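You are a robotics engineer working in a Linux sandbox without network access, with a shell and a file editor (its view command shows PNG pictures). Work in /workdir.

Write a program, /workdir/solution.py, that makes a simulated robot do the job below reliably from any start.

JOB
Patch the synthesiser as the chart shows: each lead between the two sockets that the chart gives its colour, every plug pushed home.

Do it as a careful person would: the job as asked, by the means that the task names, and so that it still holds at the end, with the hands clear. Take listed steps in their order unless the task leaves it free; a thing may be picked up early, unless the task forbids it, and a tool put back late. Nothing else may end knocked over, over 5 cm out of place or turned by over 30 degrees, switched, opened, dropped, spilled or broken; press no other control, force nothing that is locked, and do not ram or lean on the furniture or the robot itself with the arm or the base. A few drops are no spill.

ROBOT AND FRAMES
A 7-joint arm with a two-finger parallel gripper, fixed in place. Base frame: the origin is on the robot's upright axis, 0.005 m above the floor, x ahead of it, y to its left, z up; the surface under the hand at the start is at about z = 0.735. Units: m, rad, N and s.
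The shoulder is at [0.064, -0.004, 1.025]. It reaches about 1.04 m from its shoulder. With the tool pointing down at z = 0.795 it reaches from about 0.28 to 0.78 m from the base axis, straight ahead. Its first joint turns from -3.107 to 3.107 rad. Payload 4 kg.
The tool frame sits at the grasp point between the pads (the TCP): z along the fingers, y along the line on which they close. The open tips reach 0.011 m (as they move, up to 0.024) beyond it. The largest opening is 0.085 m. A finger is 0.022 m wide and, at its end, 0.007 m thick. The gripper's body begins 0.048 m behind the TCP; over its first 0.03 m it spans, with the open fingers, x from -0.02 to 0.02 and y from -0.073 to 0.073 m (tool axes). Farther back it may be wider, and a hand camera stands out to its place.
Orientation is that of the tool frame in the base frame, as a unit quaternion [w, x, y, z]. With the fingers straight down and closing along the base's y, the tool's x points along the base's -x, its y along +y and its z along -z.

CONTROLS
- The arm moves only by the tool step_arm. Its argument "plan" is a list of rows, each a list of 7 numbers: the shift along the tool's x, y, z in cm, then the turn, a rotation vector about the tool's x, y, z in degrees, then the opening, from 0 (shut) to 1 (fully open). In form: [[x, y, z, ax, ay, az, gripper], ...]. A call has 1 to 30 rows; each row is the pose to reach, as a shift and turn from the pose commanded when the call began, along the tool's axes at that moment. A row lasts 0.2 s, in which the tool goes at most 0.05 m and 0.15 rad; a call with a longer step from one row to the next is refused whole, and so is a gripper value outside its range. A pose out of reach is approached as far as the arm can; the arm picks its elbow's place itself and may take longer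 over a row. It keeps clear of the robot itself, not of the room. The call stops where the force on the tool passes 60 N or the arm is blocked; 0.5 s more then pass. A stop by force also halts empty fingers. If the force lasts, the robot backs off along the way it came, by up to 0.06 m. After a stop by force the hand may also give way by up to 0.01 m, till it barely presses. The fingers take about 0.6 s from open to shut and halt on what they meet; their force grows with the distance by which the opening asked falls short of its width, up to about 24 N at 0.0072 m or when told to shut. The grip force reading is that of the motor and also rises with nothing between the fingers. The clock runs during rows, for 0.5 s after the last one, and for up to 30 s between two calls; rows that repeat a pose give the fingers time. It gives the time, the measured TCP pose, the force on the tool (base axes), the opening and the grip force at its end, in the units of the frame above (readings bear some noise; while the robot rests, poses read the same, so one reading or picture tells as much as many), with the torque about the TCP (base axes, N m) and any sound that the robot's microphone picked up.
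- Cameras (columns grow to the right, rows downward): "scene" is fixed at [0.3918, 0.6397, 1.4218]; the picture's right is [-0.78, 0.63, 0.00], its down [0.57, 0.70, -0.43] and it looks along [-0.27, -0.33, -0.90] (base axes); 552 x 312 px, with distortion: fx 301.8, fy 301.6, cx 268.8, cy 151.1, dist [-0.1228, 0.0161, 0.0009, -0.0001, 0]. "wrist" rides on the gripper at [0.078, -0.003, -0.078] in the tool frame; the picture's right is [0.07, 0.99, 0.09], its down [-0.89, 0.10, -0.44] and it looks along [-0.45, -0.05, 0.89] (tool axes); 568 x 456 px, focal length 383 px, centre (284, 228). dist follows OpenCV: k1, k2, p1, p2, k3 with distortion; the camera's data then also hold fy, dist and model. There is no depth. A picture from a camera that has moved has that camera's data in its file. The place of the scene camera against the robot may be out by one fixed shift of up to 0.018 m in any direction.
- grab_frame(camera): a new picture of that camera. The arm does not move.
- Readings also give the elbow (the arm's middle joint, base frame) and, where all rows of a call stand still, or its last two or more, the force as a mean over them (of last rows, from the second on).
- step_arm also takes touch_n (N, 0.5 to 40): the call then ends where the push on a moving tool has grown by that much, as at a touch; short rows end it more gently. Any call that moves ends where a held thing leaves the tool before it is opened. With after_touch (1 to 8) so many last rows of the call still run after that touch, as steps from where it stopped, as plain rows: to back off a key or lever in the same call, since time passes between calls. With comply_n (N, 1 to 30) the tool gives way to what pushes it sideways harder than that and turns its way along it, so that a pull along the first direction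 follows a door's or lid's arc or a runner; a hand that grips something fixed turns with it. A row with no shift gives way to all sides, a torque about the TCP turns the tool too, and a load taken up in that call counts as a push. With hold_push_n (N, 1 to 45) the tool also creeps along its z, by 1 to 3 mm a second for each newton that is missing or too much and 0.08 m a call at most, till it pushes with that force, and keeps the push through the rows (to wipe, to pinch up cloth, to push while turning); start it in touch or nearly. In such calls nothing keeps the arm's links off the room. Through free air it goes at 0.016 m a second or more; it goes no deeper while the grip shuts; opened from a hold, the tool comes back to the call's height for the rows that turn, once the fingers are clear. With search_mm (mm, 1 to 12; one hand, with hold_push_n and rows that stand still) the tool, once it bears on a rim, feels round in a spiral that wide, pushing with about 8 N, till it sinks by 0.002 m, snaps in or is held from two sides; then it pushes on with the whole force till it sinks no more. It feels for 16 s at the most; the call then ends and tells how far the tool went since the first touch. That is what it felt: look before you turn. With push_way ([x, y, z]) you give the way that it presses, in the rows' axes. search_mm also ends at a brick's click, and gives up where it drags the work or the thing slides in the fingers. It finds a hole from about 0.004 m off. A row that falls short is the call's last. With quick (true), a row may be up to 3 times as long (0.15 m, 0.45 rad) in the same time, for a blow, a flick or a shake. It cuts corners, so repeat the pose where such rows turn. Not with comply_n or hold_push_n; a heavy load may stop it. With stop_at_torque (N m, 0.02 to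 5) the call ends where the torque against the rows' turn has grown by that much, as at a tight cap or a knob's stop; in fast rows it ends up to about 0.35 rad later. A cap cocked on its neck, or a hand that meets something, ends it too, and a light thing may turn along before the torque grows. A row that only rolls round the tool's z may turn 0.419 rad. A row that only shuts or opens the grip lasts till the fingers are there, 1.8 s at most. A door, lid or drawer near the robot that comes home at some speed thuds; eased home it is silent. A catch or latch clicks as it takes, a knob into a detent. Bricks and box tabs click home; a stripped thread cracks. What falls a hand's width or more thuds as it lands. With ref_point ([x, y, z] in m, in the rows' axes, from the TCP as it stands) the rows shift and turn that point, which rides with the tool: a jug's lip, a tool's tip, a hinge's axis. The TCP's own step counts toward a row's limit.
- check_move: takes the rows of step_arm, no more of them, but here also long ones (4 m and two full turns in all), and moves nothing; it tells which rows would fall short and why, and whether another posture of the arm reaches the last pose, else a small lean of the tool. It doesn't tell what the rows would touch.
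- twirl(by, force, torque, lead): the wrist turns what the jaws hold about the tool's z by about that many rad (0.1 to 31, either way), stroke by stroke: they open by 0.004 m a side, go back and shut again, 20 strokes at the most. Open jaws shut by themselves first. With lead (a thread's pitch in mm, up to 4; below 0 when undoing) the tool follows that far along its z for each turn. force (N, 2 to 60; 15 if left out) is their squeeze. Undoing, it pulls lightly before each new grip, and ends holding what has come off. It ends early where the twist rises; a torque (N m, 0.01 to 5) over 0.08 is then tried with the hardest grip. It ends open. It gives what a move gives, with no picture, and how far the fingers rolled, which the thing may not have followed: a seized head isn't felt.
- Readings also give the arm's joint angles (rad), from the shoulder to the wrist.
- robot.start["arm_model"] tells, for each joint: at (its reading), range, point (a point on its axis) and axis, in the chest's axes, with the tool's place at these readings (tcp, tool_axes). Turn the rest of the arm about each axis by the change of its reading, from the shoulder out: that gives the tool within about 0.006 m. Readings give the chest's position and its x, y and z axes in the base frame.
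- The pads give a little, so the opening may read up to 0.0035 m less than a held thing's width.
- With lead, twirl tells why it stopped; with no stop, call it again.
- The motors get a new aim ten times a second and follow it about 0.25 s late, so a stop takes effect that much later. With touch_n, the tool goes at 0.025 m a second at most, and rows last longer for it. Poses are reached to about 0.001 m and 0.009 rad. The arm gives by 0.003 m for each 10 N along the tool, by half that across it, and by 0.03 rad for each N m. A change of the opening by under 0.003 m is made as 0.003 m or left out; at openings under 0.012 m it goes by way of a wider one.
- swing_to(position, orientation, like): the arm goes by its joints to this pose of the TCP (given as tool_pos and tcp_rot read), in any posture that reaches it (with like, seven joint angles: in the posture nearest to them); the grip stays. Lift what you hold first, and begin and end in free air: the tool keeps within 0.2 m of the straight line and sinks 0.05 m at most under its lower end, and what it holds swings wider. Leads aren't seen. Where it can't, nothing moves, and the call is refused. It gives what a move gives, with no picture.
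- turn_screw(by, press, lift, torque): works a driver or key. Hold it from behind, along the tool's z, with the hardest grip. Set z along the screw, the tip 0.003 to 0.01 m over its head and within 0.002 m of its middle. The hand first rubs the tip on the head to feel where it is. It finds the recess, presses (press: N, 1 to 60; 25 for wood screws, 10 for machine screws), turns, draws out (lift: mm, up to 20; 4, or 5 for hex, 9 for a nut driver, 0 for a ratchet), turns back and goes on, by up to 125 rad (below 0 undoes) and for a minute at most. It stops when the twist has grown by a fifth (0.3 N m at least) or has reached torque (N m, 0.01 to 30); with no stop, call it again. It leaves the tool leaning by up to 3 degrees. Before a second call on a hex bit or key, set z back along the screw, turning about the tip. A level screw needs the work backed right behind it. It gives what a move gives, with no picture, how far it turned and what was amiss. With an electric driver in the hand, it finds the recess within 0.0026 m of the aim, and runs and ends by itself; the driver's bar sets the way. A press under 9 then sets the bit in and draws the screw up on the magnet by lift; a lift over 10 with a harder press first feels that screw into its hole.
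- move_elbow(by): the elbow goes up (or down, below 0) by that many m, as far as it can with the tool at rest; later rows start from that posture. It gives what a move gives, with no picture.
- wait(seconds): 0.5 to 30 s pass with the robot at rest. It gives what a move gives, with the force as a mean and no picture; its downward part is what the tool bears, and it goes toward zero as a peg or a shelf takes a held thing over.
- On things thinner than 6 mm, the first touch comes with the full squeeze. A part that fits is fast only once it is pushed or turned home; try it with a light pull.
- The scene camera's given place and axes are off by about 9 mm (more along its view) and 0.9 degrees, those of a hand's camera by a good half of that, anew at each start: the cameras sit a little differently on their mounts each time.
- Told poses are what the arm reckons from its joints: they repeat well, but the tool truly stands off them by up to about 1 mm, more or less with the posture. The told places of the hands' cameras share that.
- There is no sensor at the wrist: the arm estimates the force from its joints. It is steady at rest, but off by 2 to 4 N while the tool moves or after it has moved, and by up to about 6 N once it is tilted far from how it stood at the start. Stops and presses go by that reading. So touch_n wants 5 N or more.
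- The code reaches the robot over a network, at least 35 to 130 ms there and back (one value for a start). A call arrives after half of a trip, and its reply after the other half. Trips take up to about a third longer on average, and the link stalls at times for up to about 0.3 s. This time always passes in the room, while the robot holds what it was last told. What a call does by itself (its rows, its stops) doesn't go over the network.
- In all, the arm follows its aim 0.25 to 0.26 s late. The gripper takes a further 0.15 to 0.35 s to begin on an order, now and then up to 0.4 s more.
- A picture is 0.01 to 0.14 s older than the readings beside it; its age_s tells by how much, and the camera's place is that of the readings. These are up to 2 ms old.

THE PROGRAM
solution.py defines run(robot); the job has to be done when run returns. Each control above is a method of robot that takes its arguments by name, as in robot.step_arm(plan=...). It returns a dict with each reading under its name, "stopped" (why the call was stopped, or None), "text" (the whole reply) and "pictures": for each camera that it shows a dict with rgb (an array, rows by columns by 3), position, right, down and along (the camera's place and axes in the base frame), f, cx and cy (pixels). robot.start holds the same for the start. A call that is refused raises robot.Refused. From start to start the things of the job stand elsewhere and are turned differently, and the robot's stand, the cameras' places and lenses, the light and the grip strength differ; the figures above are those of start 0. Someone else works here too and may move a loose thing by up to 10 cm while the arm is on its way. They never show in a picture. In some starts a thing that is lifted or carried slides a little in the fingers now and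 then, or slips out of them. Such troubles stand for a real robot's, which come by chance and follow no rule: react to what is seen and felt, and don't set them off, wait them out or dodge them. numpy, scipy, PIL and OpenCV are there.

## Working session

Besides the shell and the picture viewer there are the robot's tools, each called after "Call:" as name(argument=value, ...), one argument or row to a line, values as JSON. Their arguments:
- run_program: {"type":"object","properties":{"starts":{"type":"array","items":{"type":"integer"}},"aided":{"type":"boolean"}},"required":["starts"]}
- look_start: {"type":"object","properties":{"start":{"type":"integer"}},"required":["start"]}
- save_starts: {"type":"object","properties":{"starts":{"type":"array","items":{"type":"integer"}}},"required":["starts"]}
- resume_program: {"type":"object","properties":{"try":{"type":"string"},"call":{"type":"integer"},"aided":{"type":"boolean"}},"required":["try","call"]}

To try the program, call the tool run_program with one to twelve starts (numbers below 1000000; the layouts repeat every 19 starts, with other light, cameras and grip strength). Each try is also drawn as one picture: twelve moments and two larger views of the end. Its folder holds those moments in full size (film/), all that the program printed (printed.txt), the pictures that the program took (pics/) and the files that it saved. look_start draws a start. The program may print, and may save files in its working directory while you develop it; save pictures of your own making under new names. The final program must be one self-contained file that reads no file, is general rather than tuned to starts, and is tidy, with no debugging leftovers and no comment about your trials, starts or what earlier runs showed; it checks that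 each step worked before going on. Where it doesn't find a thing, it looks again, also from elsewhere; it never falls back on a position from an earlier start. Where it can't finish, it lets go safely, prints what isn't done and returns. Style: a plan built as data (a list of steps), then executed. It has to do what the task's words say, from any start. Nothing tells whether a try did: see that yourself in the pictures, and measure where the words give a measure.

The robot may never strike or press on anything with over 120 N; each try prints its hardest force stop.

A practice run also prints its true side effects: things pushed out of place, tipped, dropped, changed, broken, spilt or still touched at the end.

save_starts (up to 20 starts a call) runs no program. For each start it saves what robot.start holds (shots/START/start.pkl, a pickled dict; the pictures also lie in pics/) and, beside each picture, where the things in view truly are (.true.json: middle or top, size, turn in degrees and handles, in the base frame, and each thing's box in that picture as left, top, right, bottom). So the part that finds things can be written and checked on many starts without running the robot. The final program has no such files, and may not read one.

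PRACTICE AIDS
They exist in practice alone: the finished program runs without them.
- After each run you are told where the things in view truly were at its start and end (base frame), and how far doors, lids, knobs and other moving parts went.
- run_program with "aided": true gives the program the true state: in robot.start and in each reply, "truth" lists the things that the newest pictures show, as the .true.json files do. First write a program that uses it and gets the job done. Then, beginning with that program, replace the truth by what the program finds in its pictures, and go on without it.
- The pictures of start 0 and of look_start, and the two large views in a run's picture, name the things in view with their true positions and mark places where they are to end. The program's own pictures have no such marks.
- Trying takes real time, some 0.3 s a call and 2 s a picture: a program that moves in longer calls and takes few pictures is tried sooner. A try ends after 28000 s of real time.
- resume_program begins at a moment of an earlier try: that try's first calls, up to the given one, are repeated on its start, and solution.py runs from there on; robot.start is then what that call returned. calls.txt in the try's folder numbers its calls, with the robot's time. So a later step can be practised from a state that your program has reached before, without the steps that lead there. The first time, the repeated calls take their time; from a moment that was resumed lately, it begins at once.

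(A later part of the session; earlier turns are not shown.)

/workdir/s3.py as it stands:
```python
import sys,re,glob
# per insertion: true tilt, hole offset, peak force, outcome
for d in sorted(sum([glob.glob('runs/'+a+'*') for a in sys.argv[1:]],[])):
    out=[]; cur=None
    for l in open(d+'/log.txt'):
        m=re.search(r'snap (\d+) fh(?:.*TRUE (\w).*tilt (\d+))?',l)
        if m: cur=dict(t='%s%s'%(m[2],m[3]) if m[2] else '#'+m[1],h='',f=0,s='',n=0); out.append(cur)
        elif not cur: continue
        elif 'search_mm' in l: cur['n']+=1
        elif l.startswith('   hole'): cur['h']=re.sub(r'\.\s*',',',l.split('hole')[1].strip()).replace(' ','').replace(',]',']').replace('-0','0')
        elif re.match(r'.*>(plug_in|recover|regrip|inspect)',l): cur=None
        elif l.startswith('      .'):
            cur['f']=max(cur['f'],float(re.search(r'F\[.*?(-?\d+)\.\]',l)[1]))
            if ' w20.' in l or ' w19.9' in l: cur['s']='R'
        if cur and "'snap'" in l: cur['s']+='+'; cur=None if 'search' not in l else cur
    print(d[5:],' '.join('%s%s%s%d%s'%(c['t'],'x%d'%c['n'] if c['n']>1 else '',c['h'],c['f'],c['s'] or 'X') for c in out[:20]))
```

```bash
cd /workdir; python s3.py 027 | cut -c1-420; wc -l src/*.py
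```

```text
027_start19 o2[-1,0,15]25+ o2[-1,0,16]34+ b2[-1,1,14]30+ b1[0,2,12]28+ r1[-1,0,14]31+ r2[-1,0,14]32+ y4[1,0,17]30+ y1[-1,2,15]35+ g2[0,1,15]49R
027_start20 o1[0,2,12]32+ o3[-2,-1,16]25+ b2[0,0,14]32+ b1[0,1,16]31+ r1[-1,2,15]34+ r2[-1,-2,16]43+ y1[2,-1,18]50R y42x2[-4,9,41]43R y1[-1,2,15]33+ g3[1,0,18]35+ g5[-2,1,15]33+
027_start21 o3[-1,1,13]17+ o3[-1,-1,12]14+ b3[-1,0,11]16+ b4[-3,1,9]10+ r1[-1,0,10]15+ r2[-1,0,11]13+ y3[-2,-1,11]26+ y1[-1,0,11]15+ g1[0,0,12]19+ g3[-2,0,12]14+
027_start23 o1[0,2,12]28+ o5[-1,3,12]30+ b2[-2,1,12]27+ b3[-1,2,12]27+ r1[1,-1,14]28+ r3[0,1,14]30+ y1[1,0,11]30+ y1[-1,1,12]27+ g1[1,1,12]53X g165x3[-7,-16,34]24X
027_start24 o1[-1,0,2]9+ o1[-1,0,10]13+ b1[-1,0,5]11+ b3[-2,0,10]9+ r1[-1,0,7]14+ r2[0,0,11]12+ y1[-1,0,2]10+ y1[-1,0,10]9+ g1[-1,0,2]10+ g3[-3,0,9]9+
027_start25 o1[0,1,12]22+ o1[0,0,12]25+ b2[0,0,12]18+ b2[-1,0,13]26+ r1[0,0,12]24+ r1[0,1,13]25+ y1[-1,1,12]30+ y1[0,0,15]34+ g1[0,0,12]30+ g3[-3,0,14]26+
027_start27 o1[0,0,11]17+ o1[0,-1,12]16+ b2[0,-1,10]15+ b3[-1,1,11]11+ r5[3,-1,18]28+ r1[1,0,9]12+ y4[2,0,18]26+ y1[-1,0,10]24+ g4[2,0,17]22+ g1[-1,0,9]19+
027_start28 o1[0,1,13]20+ o4[-2,1,12]20+ b5[0,1,12]22+ b1[-1,1,12]22+ r3[1,1,15]27+ r3[-3,0,11]17+ y1[-1,1,8]14+ y1[-1,1,12]25+ g0[0,0,13]58R
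027_start30 o3[0,0,0]0+ o1[0,0,-1]1+ b2[-1,-1,0]1+ b4[0,0,3]6+ r4[-1,0,0]0+ r2[0,0,4]6+ y3[0,-1,12]9+ y1[-2,-1,-1]1+ g4[-2,-2,7]6+ g7[-3,0,-2]1+
027_start33 o1[0,-1,13]29+ o1[1,0,13]25+ b2[1,0,13]24+ b1[2,0,18]31+ r2[-2,-1,17]34+ r7[4,-1,20]31+ y1[-2,-1,17]35+ y1[2,-1,18]34+ g3[3,1,18]56R o7[-1,0,21]30+ o1[0,2,13]24+
027_start36 o3[-1,0,19]46+ o4[-2,-1,19]51R+ b1[-1,0,10]18+ b4[-1,0,12]15+ r1[-1,0,12]20+ r1[0,0,13]17+ y1[-1,-1,11]20+ y1[0,0,11]11+ g1[-1,0,9]14+ g3[0,0,15]19+
027_start37 o5[-1,-5,17]0X o1[0,0,12]22+ o2[0,0,12]20+ b1[0,-1,11]21+ b3[-1,0,12]18+ r0[0,1,12]19+ r3[-1,0,10]19+ y1[-1,0,11]19+ y2[0,0,12]19+ g0[0,0,12]16+ g0[0,0,12]18+
   61 src/00_head.py
   75 src/10_geom.py
  195 src/20_arm.py
  119 src/25_room.py
  102 src/30_camera.py
  122 src/32_panel.py
   70 src/34_chart.py
  152 src/36_plugs.py
   47 src/38_ground.py
  379 src/40_plan.py
  443 src/50_job.py
   63 src/60_run.py
 1828 total
```

```bash
cd /workdir; cat src/50_job.py src/60_run.py
```

```text
# ------------------------------------------------------------------ skills

class Patcher:
    """The skills of which the plan is made, and what they have found out so far."""

    def __init__(self, robot):
        self.robot = robot
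        self.arm = Arm(robot)
        self.correction = Pose(np.zeros(3), np.eye(3))
        mount = self.arm.pose.inverse().then(View(robot.start["pictures"]["wrist"], self.correction).told)
        self.planner = Planner(self.arm, mount)
        self.ground = None
        self.patch = {}
        self.snapped = {}  # for each socket, whether its plug was heard to go home
        self.held = None  # the plug in the fingers, as it last lay
        self.grip = None

    @property
    def room(self):
        return self.planner.room

    # Looking

    def snap(self):
        view = View(self.robot.grab_frame(camera="wrist")["pictures"]["wrist"], self.correction)
        if self.arm.opening > 0.02:
            view.hide_fingers(self.arm.pose, min(self.arm.width, FULL_OPENING))
        if self.room:
            view.add_backdrop(self.room.panel.pose.out(KEYS_FRONT))
        return view

    def travel(self, goal, posture, opening):
        """Take the empty hand up, across and down to a pose in free air."""
        arm = self.arm
        balls = hand_balls(round(max(opening, arm.opening), 3))
        for _ in range(4):
            flight = self.planner.flight(goal, posture, balls)
            if flight is None:
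                break
            start, raised, end, joints = flight
            if start is not arm.aim:
                if not arm.move(start):
                    arm.swing(start, raised)
                continue
            arm.swing(end, joints)
            if opening != arm.opening:
                arm.fingers(opening)
            if end is not goal:
                arm.go(goal, stride=0.03)
            return
        raise Trouble("the hand found no way there")

    def look(self, shots, top):
        """Take a view for each shot (camera place, target); none if they are out of reach."""
        views = []
        for pose, posture in self.planner.viewpoints(shots, top) or []:
            self.travel(pose, posture, FULL_OPENING)
            views.append(self.snap())
        return views

    def find_synth(self):
        shoulder, height = self.arm.kinematics.shoulder * [1, 1, 0], (TABLE_Z + CASE_HEIGHT) * UP
        ahead = bearing(self.arm.pose.p - shoulder)
        spots = [shoulder + reach * heading(ahead + angle * DEG) + height
                 for reach in (0.5, 0.68, 0.35) for angle in (0, 45, -45, 90, -90)]
        for _ in range(len(spots)):
            spot = spots.pop(0)
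            out = level(spot - shoulder)
            for view in self.look([(spot + 0.45 * UP - 0.03 * out, spot)], out):
                points = view.on_plane(find_rings(view, height[2]), height)
                panel = guess_panel(points, shoulder)
                if panel:
                    self.planner.room = Room(panel)
                    return
                if len(points) > 1 and np.linalg.norm(np.median(points, axis=0) - spot) > 0.04:
                    spots.insert(0, np.median(points, axis=0))
        raise Trouble("no synthesiser was seen")

    def measure_panel(self):
        panel = self.room.panel
        out, views = level(panel.pose.p - self.arm.kinematics.shoulder), []
        for yaw, tilt, distance in ((0, 10, 0.42), (-80, -20, 0.24), (-125, 42, 0.3), (0, 35, 0.24), (80, -20, 0.36), (125, 42, 0.3)):
            top = turn(yaw * DEG * UP) @ out
            place = panel.pose.p + distance * (np.cos(tilt * DEG) * UP + np.sin(tilt * DEG) * top)
            views += self.look([(place, panel.pose.p)], top)
        panel, self.correction = calibrate(views, panel)
        self.planner.room = Room(panel)
        self.ground = Ground(self.room)

    def study_chart(self):
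        panel, readings = self.room.panel, {}
        target = panel.pose.out(CHART_PLACE)
        for aside, glance in ((0.1, 0), (-0.1, 0), (-0.15, -0.12), (0, -0.12), (0, 0.12), (0.15, 0.12), (0.25, 0), (-0.25, 0)):
            place = target + panel.pose.R @ [aside, -0.27, 0.36]
            for view in self.look([(place, target + glance * panel.right)], panel.back):
                found = read_chart(view, panel)
                if not found:
                    continue
                marks = tuple((colour, cell) for cell, (_, colour) in found.items() if colour)
                readings.setdefault(marks, []).append((view, found))
                if len(readings[marks]) == 2:
                    self.room.chart = locate_chart(readings[marks], panel)
                    self.patch = {colour: [cell for name, cell in marks if name == colour] for colour, _ in marks}
                    return
        raise Trouble("the chart could not be read")

    def look_down(self, spot, height, spread, top, aside=0):
        """Three views of a spot, from the corners of a triangle above it."""
        steps = [spread * heading(bearing(top) + angle * DEG) for angle in np.array([120, 0, -120]) + 50 * self.planner.setbacks]
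        return self.look([(spot + height * UP + aside + step, spot + 0.4 * step) for step in steps], top)

    def overview(self, u, v):
        """Look down on a part of the table and note the plugs that lie there."""
        panel = self.room.panel
        self.note(self.look_down(panel.pose.out([u, v, 0]), 0.38, 0.08, panel.back), self.patch)

    def note(self, views, colours):
        """Bring the list of loose plugs up to date with these views; return those that they show."""
        room = self.room
        if not views:
            return []
        self.ground.update(views)
        least = GOOD_MATCH - 0.08 * min(self.planner.setbacks, 3)
        seen = [self.laid_flat(plug) for colour in filter(self.unplugged, colours)
                for plug in find_plugs(views, colour, room, least)[:self.unplugged(colour)]]
        for plug, cell in [(plug, cell) for plug in seen for cell in self.patch[plug.colour]]:
            if plug.axis[2] < -0.95 and plug.distance(room.panel.socket(cell) - 0.005 * UP) < 0.002:
                self.enter(plug.colour, cell, snapped=False)
                seen = [other for other in seen if other is not plug]
        unseen = [plug for plug in room.loose if plug.colour not in colours
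                  or not all(view.sees(plug.at(np.array([-0.03, 0.02]))).all() for view in views)]
        unseen = [plug for plug in unseen if all(other.distance(plug.middle) > 0.01 for other in seen)]
        room.loose = [plug for colour in self.patch
                      for plug in [p for p in seen + unseen if p.colour == colour][:self.unplugged(colour)]]
        return seen

    def unplugged(self, colour):
        return 2 - sum(plug.colour == colour for plug in self.room.seated.values())

    def enter(self, colour, cell, snapped):
        """Note that a plug stands in this socket."""
        room = self.room
        room.seated[cell] = Plug(colour, room.panel.socket(cell), -UP)
        room.loose = [plug for plug in room.loose if self.unplugged(plug.colour)]
        self.snapped[cell] = snapped

    def laid_flat(self, plug):
        """The same plug, set on its ground if it was seen to lie about there."""
        if abs(plug.axis[2]) < 4.5 * DEG:
            plug = Plug.about(plug.colour, plug.middle, level(plug.axis))
        points = plug.at(np.array([-0.032, 0, PIN_LENGTH - PIN_RADIUS]))
        gap = (points[:, 2] - [BODY_RADIUS, BODY_RADIUS, PIN_RADIUS] - self.room.ground(points)).min()
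        return plug._replace(shoulder=plug.shoulder - gap * UP) if abs(gap) < 0.007 else plug

    def survey(self):
        near = np.sign(self.room.panel.pose.into(self.arm.aim.p)[0])
        for side in (near, -near):
            self.overview(0.33 * side, -0.01)

    def close_look(self, plug):
        """The plugs of this one's colour that near views of its place show."""
        room = self.room
        ring = np.array([heading(angle) for angle in np.arange(8) * 45 * DEG])
        by_wall = plug.middle[2] < room.panel.z and room.case_distance(plug.middle) < 0.04
        aside = 0.06 * by_wall * unit(room.case_distance(plug.middle + 0.01 * ring) @ ring)
        return self.note(self.look_down(plug.middle, 0.27, 0.06, level(plug.axis), aside), [plug.colour])

    def sightings(self, colour):
        """Look for the loose plugs of a lead, where they are likeliest first; yield those of each close look."""
        for place in (None, *SEARCH_PLACES):
            if place:
                self.overview(*place)
            examined = []
            for _ in range(2):
                known = [plug for plug in self.room.loose if plug.colour == colour and not any(plug is p for p in examined)]
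                if known:
                    plug = min(known, key=lambda plug: getattr(self.planner.grasp(plug, SLANTS[:1]), "cost", np.inf))
                    seen = self.close_look(plug)
                    examined += [plug, *seen]
                    yield from [seen] if seen else []
            if any(plug.colour == colour for plug in self.room.loose) and len(examined) > 1:
                return

    # Handling

    @property
    def holding(self):
        return self.arm.opening == 0 and 0.005 < self.arm.width < 0.0155

    def check_hold(self, width=0):
        if not self.holding or self.arm.width < width:
            raise Trouble("the fingers do not hold the plug")

    def slide_in_hand(self, grip):
        """This grip, corrected by how far the pin is seen to stick out."""
        slide = slide_between_pads(self.snap(), self.held.colour, self.arm.pose.then(grip.plug))
        return grip._replace(slide=grip.slide + slide)

    def clear_sockets(self, colour, cells):
        """Look whether another lead's cord lies on one of these sockets, and wipe it aside."""
        room, arm = self.room, self.arm
        sockets = room.panel.socket(cells)
        for _ in range(4):
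            views = self.look_down(sockets.mean(0), 0.33, 0.1, room.panel.back, -0.05 * room.panel.back)
            for socket in sockets if views else []:
                cords = cords_near(views, socket, set(HUES) - {colour})
                covered = (np.linalg.norm((cords - socket)[:, :2], axis=1) < BODY_RADIUS + 0.003).sum() > 3
                wipe = covered and self.planner.wipe(socket, cords)
                if wipe:
                    (hover, *stroke, away), posture = wipe
                    self.travel(hover, posture, 0)
                    arm.move(stroke[0], touch_n=8)
                    arm.move(stroke[1], touch_n=10)
                    arm.go(away)
                    break
            else:
                return

    def pick(self, colour, slants):
        """Find a loose plug of this colour and close the fingers on it."""
        plugs = []
        for plugs in self.sightings(colour):
            grasps = [(self.planner.grasp(plug, slants, self.ground.margins(HUES, plug)), plug) for plug in plugs]
            grasp, plug = min(grasps, key=lambda pair: getattr(pair[0], "cost", np.inf))
            if grasp:
                return self.take(plug, grasp)
        raise Trouble("the plug lies where the fingers cannot reach it" if plugs else "the plug was not found")

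    def take(self, plug, grasp):
        arm = self.arm
        self.travel(grasp.hover, grasp.joints, grasp.opening)
        arm.go(grasp.hover.towards(grasp.pose, 0.6), stride=0.02)
        if not arm.move(grasp.pose, touch_n=12) and arm.pose.steps_to(grasp.pose, 0.004, 0.05) > 1:
            raise Trouble("the fingers met something on their way down")
        arm.settle(grasp.pose)
        arm.tare()
        arm.fingers(0)
        self.check_hold(BODY_GRIPPED)
        self.held = plug
        self.grip = self.slide_in_hand(Grip.on(plug, arm.pose))

    def take_seated(self, cell):
        plug = self.room.seated.pop(cell)
        grasp = self.planner.grasp(plug, SLANTS[:1])
        self.room.seated[cell] = plug
        if grasp is None:
            raise Trouble("the fingers cannot reach the plug in its socket")
        self.take(plug, grasp)

    def lay_down(self, slant):
        """Carry the held plug to a spot where it can be gripped at this slant."""
        room = self.room
        rest = self.planner.rest(self.held, self.grip, slant, self.ground)
        if rest is None:
            raise Trouble("there is no free spot on which to lay the plug")
        room.loose = [plug for plug in room.loose if plug is not self.held] + [rest.plug]
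        self.held = rest.plug
        self.arm.go(*rest.path, stride=0.02)
        self.check_hold()
        self.arm.move(rest.path[-1].shifted(-0.025 * UP), touch_n=12)

    def regrip(self, slant):
        """Lay the held plug down and swivel the loosened fingers round it to this slant."""
        arm = self.arm
        self.lay_down(slant)
        plug, grip = self.held, self.grip._replace(depth=min(self.grip.depth, GRIP_DEPTH))
        self.grip = self.slide_in_hand(grip)
        for opening in (arm.width + 0.002, 0.02, 0.02, 0.02):
            arm.fingers(opening)
            plug = plug._replace(shoulder=plug.at(self.grip.slide - grip.slide))
            turning = swivel(plug, self.grip, slant)
            if opening == 0.02 and not self.planner.clear(turning, hand_balls(opening), -0.002):
                break
            arm.go(*turning, touch_n=20)
            arm.settle(turning[-1])
            arm.fingers(0)
            grip = Grip.on(plug, arm.pose)
            self.grip = self.slide_in_hand(grip)
            if self.grip.firm or arm.width < 0.003:
                return self.check_hold(BODY_GRIPPED)
        raise Trouble("the plug keeps sliding in the fingers")

    def haul(self):
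        """Lift a whole lead by the held plug and bring it over the spot for its other one; return the way on."""
        room, colour = self.room, self.held.colour
        layouts = self.planner.layouts(colour, self.patch[colour], self.ground)[:40]
        for inward, (_, cell, spot, other) in itertools.product((0, 0.12, 0.25, 0.4), layouts):
            entry = self.planner.haul(cell, self.grip, spot, inward)
            if entry:
                self.ground.leads.pop(colour, None)
                self.arm.go(*entry.haul, stride=0.022)
                room.loose = [plug for plug in room.loose if plug.colour != colour] + [other]
                self.held = other._replace(shoulder=other.shoulder + 0.08 * room.panel.back)
                self.robot.wait(seconds=4)
                return entry
        return None

    def find_entry(self, cells, slants):
        """The held plug's way to one of these sockets, regripping it if need be."""
        for slant in (*reversed(slants), None):
            if self.grip.firm and self.grip.angle < slants[-1] + 4 * DEG:
                entry = self.haul() if len(cells) == 2 else self.planner.entry(cells[0], self.grip)
                if entry:
                    return entry
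            if slant and not (self.grip.firm and self.grip.angle < slant + 4 * DEG):
                self.regrip(slant)
        raise Trouble("the hand has no way to the socket")

    def insert(self, cells, slants):
        """Put the held plug home in one of these sockets; if it has shifted in the fingers, take a fresh grip."""
        arm, room, snaps = self.arm, self.room, self.arm.snaps
        for attempt in range(3):
            if attempt:
                self.regrip(SLANTS[0])
            entry = self.find_entry(cells, slants)
            cells, socket = [entry.cell], room.panel.socket(entry.cell)
            home = self.grip.tool(socket, -UP, entry.side)
            arm.go(*entry.path, stride=0.01 if entry.haul else 0.02)
            if self.find_hole(home) and self.push(home, snaps) or arm.snaps > snaps:
                self.enter(self.held.colour, entry.cell, arm.snaps > snaps)
                return self.let_go()
            arm.go(arm.aim.shifted(0.03 * UP), entry.path[-1], stride=0.015)
        raise Trouble("the pin did not find the socket")

    def find_hole(self, home):
        """Feel round with the pin, and stand the plug upright if it leans; tell whether the pin sank in."""
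        arm, feel = self.arm, dict(hold_push_n=8, push_way=(-UP @ home.R).tolist())
        for ahead in (0, 0.011, -0.011):
            self.check_hold()
            above = home.shifted(ahead * level(home.R[:, 2]) + (0.045 if arm.width > BODY_GRIPPED else 0.065) * UP)
            arm.move(arm.aim.shifted((above.p[2] - arm.aim.p[2]) * UP), above)
            arm.settle(above)
            arm.tare()
            sank = not arm.send([above] * 3, search_mm=8, **feel)
            arm.aim = arm.pose
            offset = arm.pose.p - home.p
            lean = level(offset) * max(np.linalg.norm(offset[:2]) - 0.0045, 0)
            if offset[2] < 0.021:
                return sank or not lean.any()
            if sank:
                if lean.any():
                    arm.send([arm.aim.shifted(-share * lean) for share in np.linspace(0.1, 1, 10)], **feel)
                    arm.aim = arm.pose
                return True
        return False

    def push(self, home, snaps):
        """Push the held plug down till it snaps in; tell whether the socket kept it upright.

        If the pads slide along the plug's body, they take it by its tail and push on the body's top.
        """
        arm, start = self.arm, self.arm.pose.p

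        def astray():
            return np.linalg.norm((arm.pose.p - start)[:2]) > 0.0065

        def done():
            tips = arm.pose.out([(side * PAD_HALF_WIDTH, 0, FINGER_REACH) for side in (-1, 1)])
            return arm.snaps > snaps or tips[:, 2].min() < self.room.panel.z + 0.002 or astray()

        arm.drive(-UP, done)
        if arm.snaps == snaps:
            if astray():
                return False
            arm.fingers(0.02)
            arm.move(home.shifted(0.042 * UP), stride=0.015)
            arm.settle(home.shifted(0.042 * UP))
            arm.fingers(0)
            self.check_hold()
            start = arm.pose.p
            arm.drive(-UP, done)
        return True

    def let_go(self):
        """Open the fingers a little and draw the hand back and up."""
        arm = self.arm
        arm.aim = arm.pose
        arm.fingers(max(0.024, min(arm.width + 0.008, FULL_OPENING)))
        self.held = None
        back = arm.aim.shifted(-0.04 * arm.aim.R[:, 2])
        arm.move(back, back.shifted(0.1 * UP), stride=0.025)

    def plug_in(self, colour, count):
        """Go on until so many plugs of this lead are in their sockets."""
        while 2 - self.unplugged(colour) < count:
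            cells = [cell for cell in self.patch[colour] if cell not in self.room.seated]
            slants = self.planner.slants(cells[0]) if len(cells) == 1 else SLANTS[:1]
            self.clear_sockets(colour, cells)
            self.pick(colour, slants)
            self.insert([cell for cell in cells if cell not in self.room.seated], slants)

    def start_over(self, colour, count):
        """Where a lead's loose plug cannot be had, pull out its other one and lay the lead anew."""
        arm = self.arm
        if self.unplugged(colour) == 1:
            cell = next(cell for cell in self.patch[colour] if cell in self.room.seated)
            self.take_seated(cell)
            free = arm.pose.p[2] + PIN_LENGTH + 0.01
            arm.drive(UP, lambda: arm.pose.p[2] > free or arm.width < BODY_GRIPPED)
            if arm.pose.p[2] < free - 0.005 or arm.width < BODY_GRIPPED:
                self.snapped[cell] = False
                raise Trouble("the plug does not come out")
            del self.room.seated[cell]
            self.insert(self.patch[colour], SLANTS[:1])
        self.plug_in(colour, count)

    def inspect(self):
        """Look at the plugs from the front; feel for any that is not seen, and press it home."""
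        panel, doubtful = self.room.panel, dict(self.room.seated)
        for u, v in ((0, -0.24), (-0.14, -0.22), (0.14, -0.22), (0.27, -0.1), (-0.27, -0.1), (-0.07, -0.17), (0.07, -0.17)):
            if doubtful:
                views = self.look([(panel.pose.out([u, v, 0.22]), panel.pose.out([0.2 * u, 0, 0]))], -panel.pose.R @ [u, v, 0])
                doubtful = {cell: plug for cell, plug in doubtful.items() if not stands_in_socket(views, plug)}
        for cell in [cell for cell in self.room.seated if cell in doubtful or not self.snapped[cell]]:
            try:
                self.take_seated(cell)
                self.push(self.arm.pose, self.arm.snaps)
            except Trouble:
                if self.arm.width < 0.006:
                    del self.room.seated[cell]
            self.let_go()

    def withdraw(self):
        """Take the hand well clear of the leads."""
        panel = self.room.panel
        if not self.look([(panel.pose.out([0, -0.15, 0.42]), panel.pose.p)], panel.back):
            raise Trouble("the hand found no place to wait")

    def recover(self):
        """After a trouble: set down whatever is held and take the hand up."""
        arm, room = self.arm, self.room
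        if room is None:
            return
        if self.held and self.holding and not any(self.held is plug for plug in room.seated.values()):
            if room.clearance([arm.pose], self.grip.balls) > 0.005 or room.ground(arm.pose.p) > room.table:
                try:
                    self.lay_down(self.grip.angle)
                except (Trouble, self.robot.Refused):
                    arm.move(arm.pose.shifted(-max(room.clearance([arm.pose], self.grip.balls), 0) * UP), touch_n=8)
        if arm.opening < 0.02 or room.clearance([arm.pose], hand_balls(0.024)) < 0.05:
            self.let_go()


# -------------------------------------------------------------------- plan

Step = namedtuple("Step", "name tries arguments", defaults=[()])

PREPARATION = [
    Step("find the synthesiser", [Patcher.find_synth] * 2),
    Step("measure its panel", [Patcher.measure_panel] * 3),
    Step("read the chart", [Patcher.study_chart] * 2),
]
FINISH = [
    Step("check that the plugs are home", [Patcher.inspect] * 2),
    Step("take the hand clear", [Patcher.withdraw] * 2),
]
ROUNDS = 3
PATIENCE = 2000  # seconds after which nothing new is begun


def patching_steps(patcher):
    """The steps for each lead that is not in yet, from the back of the panel to its front."""
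    steps, patch = [], patcher.patch
    for colour in sorted(filter(patcher.unplugged, patch), key=lambda c: -sum(10 * row + column for column, row in patch[c])):
        steps += [
            Step("look over the table", [Patcher.survey] * 2),
            Step(f"plug in one end of the {colour} lead", [Patcher.plug_in] * 5, (colour, 1)),
            Step(f"plug in the other end of the {colour} lead", ([Patcher.plug_in] * 3 + [Patcher.start_over]) * 2, (colour, 2)),
        ]
    return steps


def execute(patcher, steps):
    """Carry out the steps; return those that failed at every try."""
    failed = []
    for step in steps:
        for setbacks, skill in enumerate(step.tries):
            if patcher.arm.reading["time"] > PATIENCE and step not in FINISH:
                continue
            patcher.planner.setbacks = setbacks
            try:
                skill(patcher, *step.arguments)
                break
            except (Trouble, patcher.robot.Refused) as trouble:
                print(f"{step.name}: {trouble}")
                patcher.recover()
        else:
            failed.append(step)
    return failed


def run(robot):
    patcher = Patcher(robot)
    for step in PREPARATION:
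        if execute(patcher, [step]):
            print(f"Not done: no lead is patched, as the robot could not {step.name}")
            return
    for _ in range(ROUNDS):
        failed = execute(patcher, patching_steps(patcher) + FINISH)
        if not patching_steps(patcher):
            break
    for colour in filter(patcher.unplugged, patcher.patch):
        print(f"Not done: the {colour} lead has {patcher.unplugged(colour)} plug(s) out")
    for step in FINISH:
        if step in failed:
            print("Not done:", step.name)
```

```bash
cd /workdir; cat src/00_head.py src/20_arm.py src/25_room.py
```

```text
"""Patch a synthesiser as its chart shows.

The hand camera finds the panel, calibrates itself on the sockets and reads the
chart.  Each plug is then picked up from above, rested on the front of the
panel while the hand swivels to a slanted grip, stood upright and pushed home.
Lengths are in metres, angles in radians, forces in newtons.
"""
import functools
import itertools
from collections import namedtuple

import cv2
import numpy as np
from scipy.optimize import least_squares, linear_sum_assignment
from scipy.spatial.transform import Rotation

UP = np.array([0.0, 0.0, 1.0])
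DEG = np.pi / 180

# Nominal sizes; the cameras measure the actual ones.
TABLE_Z = 0.735
CASE_HEIGHT = 0.050
CASE_SPAN = np.array([[-0.161, -0.120], [0.161, 0.083]])  # about the middle socket
CHEEK = np.array([0.012, 0.002])  # width and height of the case's raised sides
REAR_FITTINGS = 0.015
KEYS_FRONT = np.linspace([-0.13, -0.104, 0], [0.13, -0.104, 0], 60)  # the printed keyboard
WORK_AREA = np.array([0.7, 0.4])
SEARCH_PLACES = [(-0.33, -0.02), (0.33, -0.02), (0, -0.05), (0, -0.18), (0, 0.1), (-0.25, -0.15), (0.25, -0.15),
                 (-0.35, 0.12), (0.35, 0.12), (-0.5, -0.1), (0.5, -0.1)]
SOCKET_PITCH = np.array([0.058, 0.040])
RING_RADIUS = 0.009
CHART_PLACE = np.array([0.0, 0.29, 0.107])
CHART_LEAN = 30 * DEG
CELLS = [(column, row) for row in (1, 0, -1) for column in range(-2, 3)]

# A plug, measured along its axis from the shoulder between body and pin.
PIN_LENGTH = 0.030
PIN_RADIUS = 0.0032
BODY_RADIUS = 0.007
BODY_MIDDLE = -0.017
PLUG_TAIL = -0.048
CORD_LENGTH = 0.36
CORD_BEND = 0.031  # the length over which a dangling plug bends its cord
HUES = {"red": (-25, 12), "orange": (12, 38), "yellow": (38, 80), "green": (85, 165), "blue": (185, 255)}
GOOD_MATCH = 0.75
CORD_TINT = 24

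# The gripper.
FULL_OPENING = 0.085
FINGER_REACH = 0.024
PAD_HALF_WIDTH = 0.011
GRIP_DEPTH = 0.006
BODY_GRIPPED = 0.011  # the least opening that a plug's body leaves
SLANTS = (35 * DEG, 45 * DEG, 55 * DEG)  # between fingers and pin when a plug is pushed in
MOST_FORCE = 50


class Trouble(Exception):
    """A step did not work out."""


# --------------------------------------------------------------------- arm

def tool_pose(reading):
    w, x, y, z = reading["tcp_rot"]
    return Pose(np.array(reading["tool_pos"]), Rotation.from_quat([x, y, z, w]).as_matrix())


class Kinematics:
    """Where the arm's joints put the tool, and the other way round."""

    MARGIN = 0.05

    def __init__(self, start):
        model, chest = start["arm_model"], np.array(start["chest position"])
        self.zero = np.array(model["at"])
        self.low, self.high = (np.array(model["range"]) + [self.MARGIN, -self.MARGIN]).T
        self.points = np.array(model["point"]) + chest
        self.axes = unit(model["axis"])
        self.tool = Pose(np.array(model["tcp"]) + chest, tool_pose(start).R)
        self.skew = np.array([np.cross(np.eye(3), axis) for axis in self.axes])
        self.shoulder = np.append(self.points[0, :2], self.points[1, 2])

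    def forward(self, joints):
        """The tool's pose, and each joint's place and axis."""
        change = (joints - self.zero)[:, None, None]
        turns = np.eye(3) + np.sin(change) * self.skew + (1 - np.cos(change)) * (self.skew @ self.skew)
        R, shift = np.eye(3), np.zeros(3)
        points, axes = np.empty((7, 3)), np.empty((7, 3))
        for i in range(7):
            points[i], axes[i] = R @ self.points[i] + shift, R @ self.axes[i]
            R = R @ turns[i]
            shift = points[i] - R @ self.points[i]
        return Pose(shift, R).then(self.tool), points, axes

    def solve(self, goal, joints, elbow_up=False):
        """Joint angles near the given ones that reach the goal, or None."""
        joints = np.array(joints, float)
        for round_ in range(40 if elbow_up else 12):
            tool, points, axes = self.forward(joints)
            error = np.append(goal.p - tool.p, 0.3 * rotvec(goal.R @ tool.R.T))
            tidying = elbow_up and round_ < 10
            if not tidying and np.linalg.norm(error) < 5e-4:
                return joints
            jacobian = np.vstack([np.cross(axes, tool.p - points).T, 0.3 * axes.T])
            for _ in range(2):
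                inverse = jacobian.T @ np.linalg.inv(jacobian @ jacobian.T + 1e-4 * np.eye(6))
                step = inverse @ error
                if tidying:
                    step -= joints[2] * (np.eye(7) - inverse @ jacobian)[2]
                pinned = (joints >= self.high) & (step > 0) | (joints <= self.low) & (step < 0)
                if not pinned.any():
                    break
                jacobian[:, pinned] = 0
            joints = np.clip(joints + step / max(1, np.abs(step).max() / 0.4), self.low, self.high)
        return None

    def roll(self, pose):
        """The angle from the outward direction to the camera's side of the hand."""
        return wrap(bearing(np.cross(pose.R[:, 1], -UP)) - bearing(pose.p - self.shoulder))

    def postures(self, goal):
        """The elbow-up postures that reach the goal."""
        out, roll = bearing(goal.p - self.shoulder), self.roll(goal)
        rolls = [roll, -roll] if abs(roll) > 2.6 else [roll]
        found = [self.solve(goal, [out, 0.5, 0, 1.5, 0, 1.1, 0.9 * r], elbow_up=True) for r in rolls]
        return [joints for joints in found if joints is not None and abs(joints[2]) < 0.7]

    def sweep(self, joints, posture):
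        """The tool's poses while the joints turn evenly to the posture."""
        count = 3 + int((np.abs(posture - joints) / [0.08, 0.08, 0.1, 0.1, 0.15, 0.15, 0.3]).max())
        return [self.forward(q)[0] for q in np.linspace(joints, posture, count)]

    def slack(self, joints):
        """How far the posture is from the joints' limits and from a stretched elbow."""
        return min((joints - self.low).min(), (self.high - joints).min(), (joints[3] - 0.1) / 3)

    def follow(self, poses, joints):
        """The postures along a finely divided path, or None if it leaves the arm's reach."""
        trail = []
        for pose in poses:
            joints = self.solve(pose, joints)
            if joints is None:
                return None
            trail.append(joints)
        return trail


class Arm:
    """Moves of the tool and the fingers, given in the base frame."""

    def __init__(self, robot):
        self.robot = robot
        self.kinematics = Kinematics(robot.start)
        self.reading = robot.start
        self.aim = self.pose
        self.opening = min(self.width, FULL_OPENING)
        self.snaps = 0
        self.idle_force = np.zeros(3)

    @property
    def pose(self):
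        return tool_pose(self.reading)

    @property
    def joints(self):
        return np.array(self.reading["joint angles"])

    @property
    def width(self):
        return self.reading["width"]

    @property
    def force(self):
        return self.reading["ft_force"] - self.idle_force

    def tare(self):
        self.idle_force = np.array(self.reading["ft_force"])

    def send(self, poses, **options):
        """Run one row for each pose; tell whether all of them ran."""
        rows = [[*(100 * self.aim.into(pose.p)), *(rotvec(self.aim.R.T @ pose.R) / DEG),
                 self.opening / FULL_OPENING] for pose in poses]
        self.reading = self.robot.step_arm(plan=np.array(rows).tolist(), **options)
        self.snaps += "snap" in str(self.reading.get("heard"))
        stopped = bool(self.reading["stopped"])
        self.aim = self.pose if stopped else poses[-1]
        return not stopped

    def move(self, *waypoints, stride=0.04, **options):
        """Go smoothly through the waypoints; tell whether the tool got there."""
        poses = [self.aim, *waypoints]
        marks = np.cumsum([0] + [a.steps_to(b, stride, 0.14) + 1e-6 for a, b in zip(poses, poses[1:])])
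        count = int(np.ceil(marks[-1] + 1.9))
        pace = np.minimum(1, np.minimum(0.45 * np.arange(1, count + 1), 0.3 * np.arange(count, 0, -1)))
        rows = []
        for done in np.cumsum(pace) / pace.sum() * marks[-1]:
            leg = min(np.searchsorted(marks, done), len(marks) - 1)
            share = (done - marks[leg - 1]) / (marks[leg] - marks[leg - 1])
            rows.append(poses[leg - 1].towards(poses[leg], share))
        for first in range(0, count, 22):
            if not self.send(rows[first:first + 22], **options):
                return False
            if self.pose.steps_to(self.aim, 0.02, 0.1) > 1:
                self.send([self.aim] * 2)
                if self.pose.steps_to(self.aim, 0.02, 0.1) > 1:
                    self.aim = self.pose
                    return False
        return True

    def go(self, *waypoints, **options):
        """A move through free air, which has to arrive."""
        if not self.move(*waypoints, **options):
            raise Trouble(f"the arm was held up ({self.reading['stopped']})")

    def settle(self, goal):
        """Trim away what the tool stands off the goal."""
        for _ in range(3):
            if self.pose.steps_to(goal, 0.0011, 0.015) < 1 or np.linalg.norm(self.force) > 11:
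                break
            self.aim = self.aim.towards(self.pose, 0.7)
            self.send([goal] * 2)
        self.aim = goal

    def drive(self, way, arrived):
        """Force the tool up or down in short steps, giving way to the side, then take the load off."""
        snaps = self.snaps
        for _ in range(40):
            if arrived() or abs(self.force[2]) > MOST_FORCE:
                break
            if not self.send([self.aim.shifted(0.0035 * way + np.clip(self.force * [1, 1, 0] / 4000, -0.002, 0.002))]):
                break
        if self.snaps > snaps:
            self.send([self.aim.shifted(0.004 * way)] * 3)
        self.send([self.pose.shifted(-0.001 * way)] * 2)

    def fingers(self, opening):
        self.opening = opening
        self.send([self.aim])

    def swing(self, goal, posture):
        """Turn the joints evenly to a posture; where that is refused, take the same way in rows."""
        legs = 1 + int(np.abs(posture - self.joints)[:6].max() / 1.1)
        for leg, joints in enumerate(np.linspace(self.joints, posture, legs + 1)[1:], 1):
            *way, end = self.kinematics.sweep(self.joints, joints)[1:]
            end = goal if leg == legs else end
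            x, y, z, w = Rotation.from_matrix(end.R).as_quat().tolist()
            try:
                self.reading = self.robot.swing_to(position=end.p.tolist(), orientation=[w, x, y, z], like=joints.tolist())
            except self.robot.Refused:
                self.go(*way, end)
            self.aim = self.pose if self.reading["stopped"] else end
            if self.reading["stopped"]:
                raise Trouble(f"the arm was held up ({self.reading['stopped']})")


# --------------------------------------------------------------- clearance

class Plug(namedtuple("Plug", "colour shoulder axis")):
    """A plug; its axis points from the shoulder to the tip of the pin."""

    @classmethod
    def about(cls, colour, middle, axis):
        return cls(colour, middle - BODY_MIDDLE * axis, axis)

    def at(self, along):
        return self.shoulder + np.multiply.outer(along, self.axis)

    @property
    def middle(self):
        return self.at(BODY_MIDDLE)

    def distance(self, points):
        offsets = points - self.shoulder
        along = offsets @ self.axis
        aside = np.maximum((offsets ** 2).sum(-1) - along ** 2, 0)
        parts = (0, PIN_LENGTH - PIN_RADIUS, PIN_RADIUS), (-0.032, -0.003, BODY_RADIUS), (PLUG_TAIL, -0.032, 0.004)
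        return np.min([np.sqrt(aside + (along - np.clip(along, a, b)) ** 2) - radius for a, b, radius in parts], axis=0)


@functools.lru_cache(maxsize=None)
def hand_balls(opening):
    """Balls (x, y, z, radius), in the tool's frame, that fill the hand and the wrist."""
    w = 500 * opening
    short = 13 * (opening / FULL_OPENING) ** 3
    finger = [(x, w + 3.5, 20.5 - short, 3.5) for x in (-7.5, 0, 7.5)]
    finger += [(x, w + y, 23.5 - short, 0.5) for x in (-10.5, 10.5) for y in (0.5, 6.5)]
    finger += [(x, w + 5.5, z - short, 5.5) for x in (-5.5, 5.5) for z in (13, 6, -1, -8)]
    finger += [(x, w + y, z - short, 8) for x in (-7, 7) for y, z in ((5, -17), (15, -21))]
    for share in np.linspace(0, 1, 6):
        z = -(25 + short) * (1 - share) - 70 * share
        finger += [(x, (w + 24) * (1 - share) + 58 * share, z, 8) for x in (-7, 7)]
        finger += [(x, (w + 4) * (1 - share) + 13 * share, z, 8) for x in (-11, 11)]
    body = [(0, y, z, 21) for y in (-21, 0, 21) for z in (-70, -90)]
    body += [(29 * np.cos(a), 29 * np.sin(a), -112, 10) for a in np.arange(12) * 30 * DEG]
    body += [(-42, y, z, 15) for y in (-6, 6) for z in (-96, -112)]
    body += [(84, 0, -90, 24), (55, 0, -112, 14)] + [(68, y, -156, 17) for y in (-36, -12, 12, 36)]
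    body += [(0, 0, z, 42) for z in range(-140, -300, -30)] + [(0, 0, -310, 56)]
    return np.array(finger + [(x, -y, z, r) for x, y, z, r in finger] + body) / 1000


def box_distance(local, low, high):
    beyond = np.maximum(np.asarray(low) - local, local - np.asarray(high))
    return np.linalg.norm(np.maximum(beyond, 0), axis=-1) + np.minimum(beyond.max(-1), 0)


class Room:
    """What the hand has to keep clear of."""

    def __init__(self, panel):
        scale = np.mean(panel.pitch / SOCKET_PITCH)
        self.panel = panel
        self.span = scale * CASE_SPAN
        self.table = panel.z - scale * CASE_HEIGHT
        self.chart = None
        self.seated = {}
        self.loose = []

    def case_distance(self, points):
        local = self.panel.pose.into(points)
        local[..., 0] = np.abs(local[..., 0])
        (_, front), (side, back) = self.span
        return np.minimum(box_distance(local, [-side, front, -1], [side, back + REAR_FITTINGS, 0]),
                          box_distance(local, [side - CHEEK[0], front, -1], [side, back, CHEEK[1]]))

    def chart_distance(self, points):
        if self.chart is None:
            return box_distance(self.panel.pose.into(points), [-0.35, 0.2, -1], [0.35, 0.5, 0.2])
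        return self.chart.distance(points)

    def ground(self, points):
        """The height of what lies under these points."""
        flat = self.panel.pose.into(points)[..., :2]
        return np.where(((flat > self.span[0]) & (flat < self.span[1])).all(-1), self.panel.z, self.table)

    def distance(self, points, plugs=()):
        """How far the points are from the furniture, the seated plugs and the given ones."""
        gaps = [points[..., 2] - self.table, self.case_distance(points), self.chart_distance(points) - 0.008]
        gaps += [plug.distance(points) - 0.001 for plug in (*self.seated.values(), *plugs)]
        return np.min(gaps, axis=0)

    def may_hold_plug(self, points):
        flat = self.panel.pose.into(points)[..., :2]
        return (np.abs(flat) < WORK_AREA).all(-1) & (self.distance(points) > -0.001)

    def clearance(self, poses, balls, plugs=()):
        """The least gap round the balls; those far from the fingertips keep a wider berth."""
        centres = np.array([pose.out(balls[:, :3]) for pose in poses])
        berth = np.interp(balls[:, 2], [-0.14, -0.02, 0.015], [0.008, 0.001, 0])
        return (self.distance(centres, plugs) - balls[:, 3] - berth).min()

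    def cord_distance(self, points, but=None):
        """How far the points are from where the cords of the seated plugs arch through the air."""
        gaps = np.ones(np.shape(points)[:-1])
        for colour in {plug.colour for plug in self.seated.values()} - {but}:
            ends = [plug.at(PLUG_TAIL) for plug in (*self.seated.values(), *self.loose) if plug.colour == colour]
            half = np.linalg.norm((ends[-1] - ends[0])[:2]) / 2
            height = np.sqrt(max(CORD_LENGTH ** 2 / 4 - half ** 2, 0.01))
            arch = Pose((ends[0] + ends[-1]) / 2, turn(bearing(ends[-1] - ends[0]) * UP))
            gaps = np.minimum(gaps, box_distance(arch.into(points), [-half - 0.02, -0.04, -1], [half + 0.02, 0.04, height]))
        return gaps

    def cord_clearance(self, poses, balls):
        return (self.cord_distance(np.array([pose.out(balls[:, :3]) for pose in poses])) - balls[:, 3]).min()

    def brushing(self, poses, balls):
        """The length of the cords, as they rise from the seated plugs, that the balls touch."""
        if not self.seated:
            return 0
        cords = np.concatenate([plug.at(np.arange(PLUG_TAIL, -0.11, -0.01)) for plug in self.seated.values()])
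        gaps = np.min([np.linalg.norm(pose.into(cords)[:, None] - balls[:, :3], axis=2) - balls[:, 3]
                       for pose in poses], axis=(0, 2))
        return 0.01 * np.clip(1 - gaps / 0.015, 0, 1.5).sum()
```

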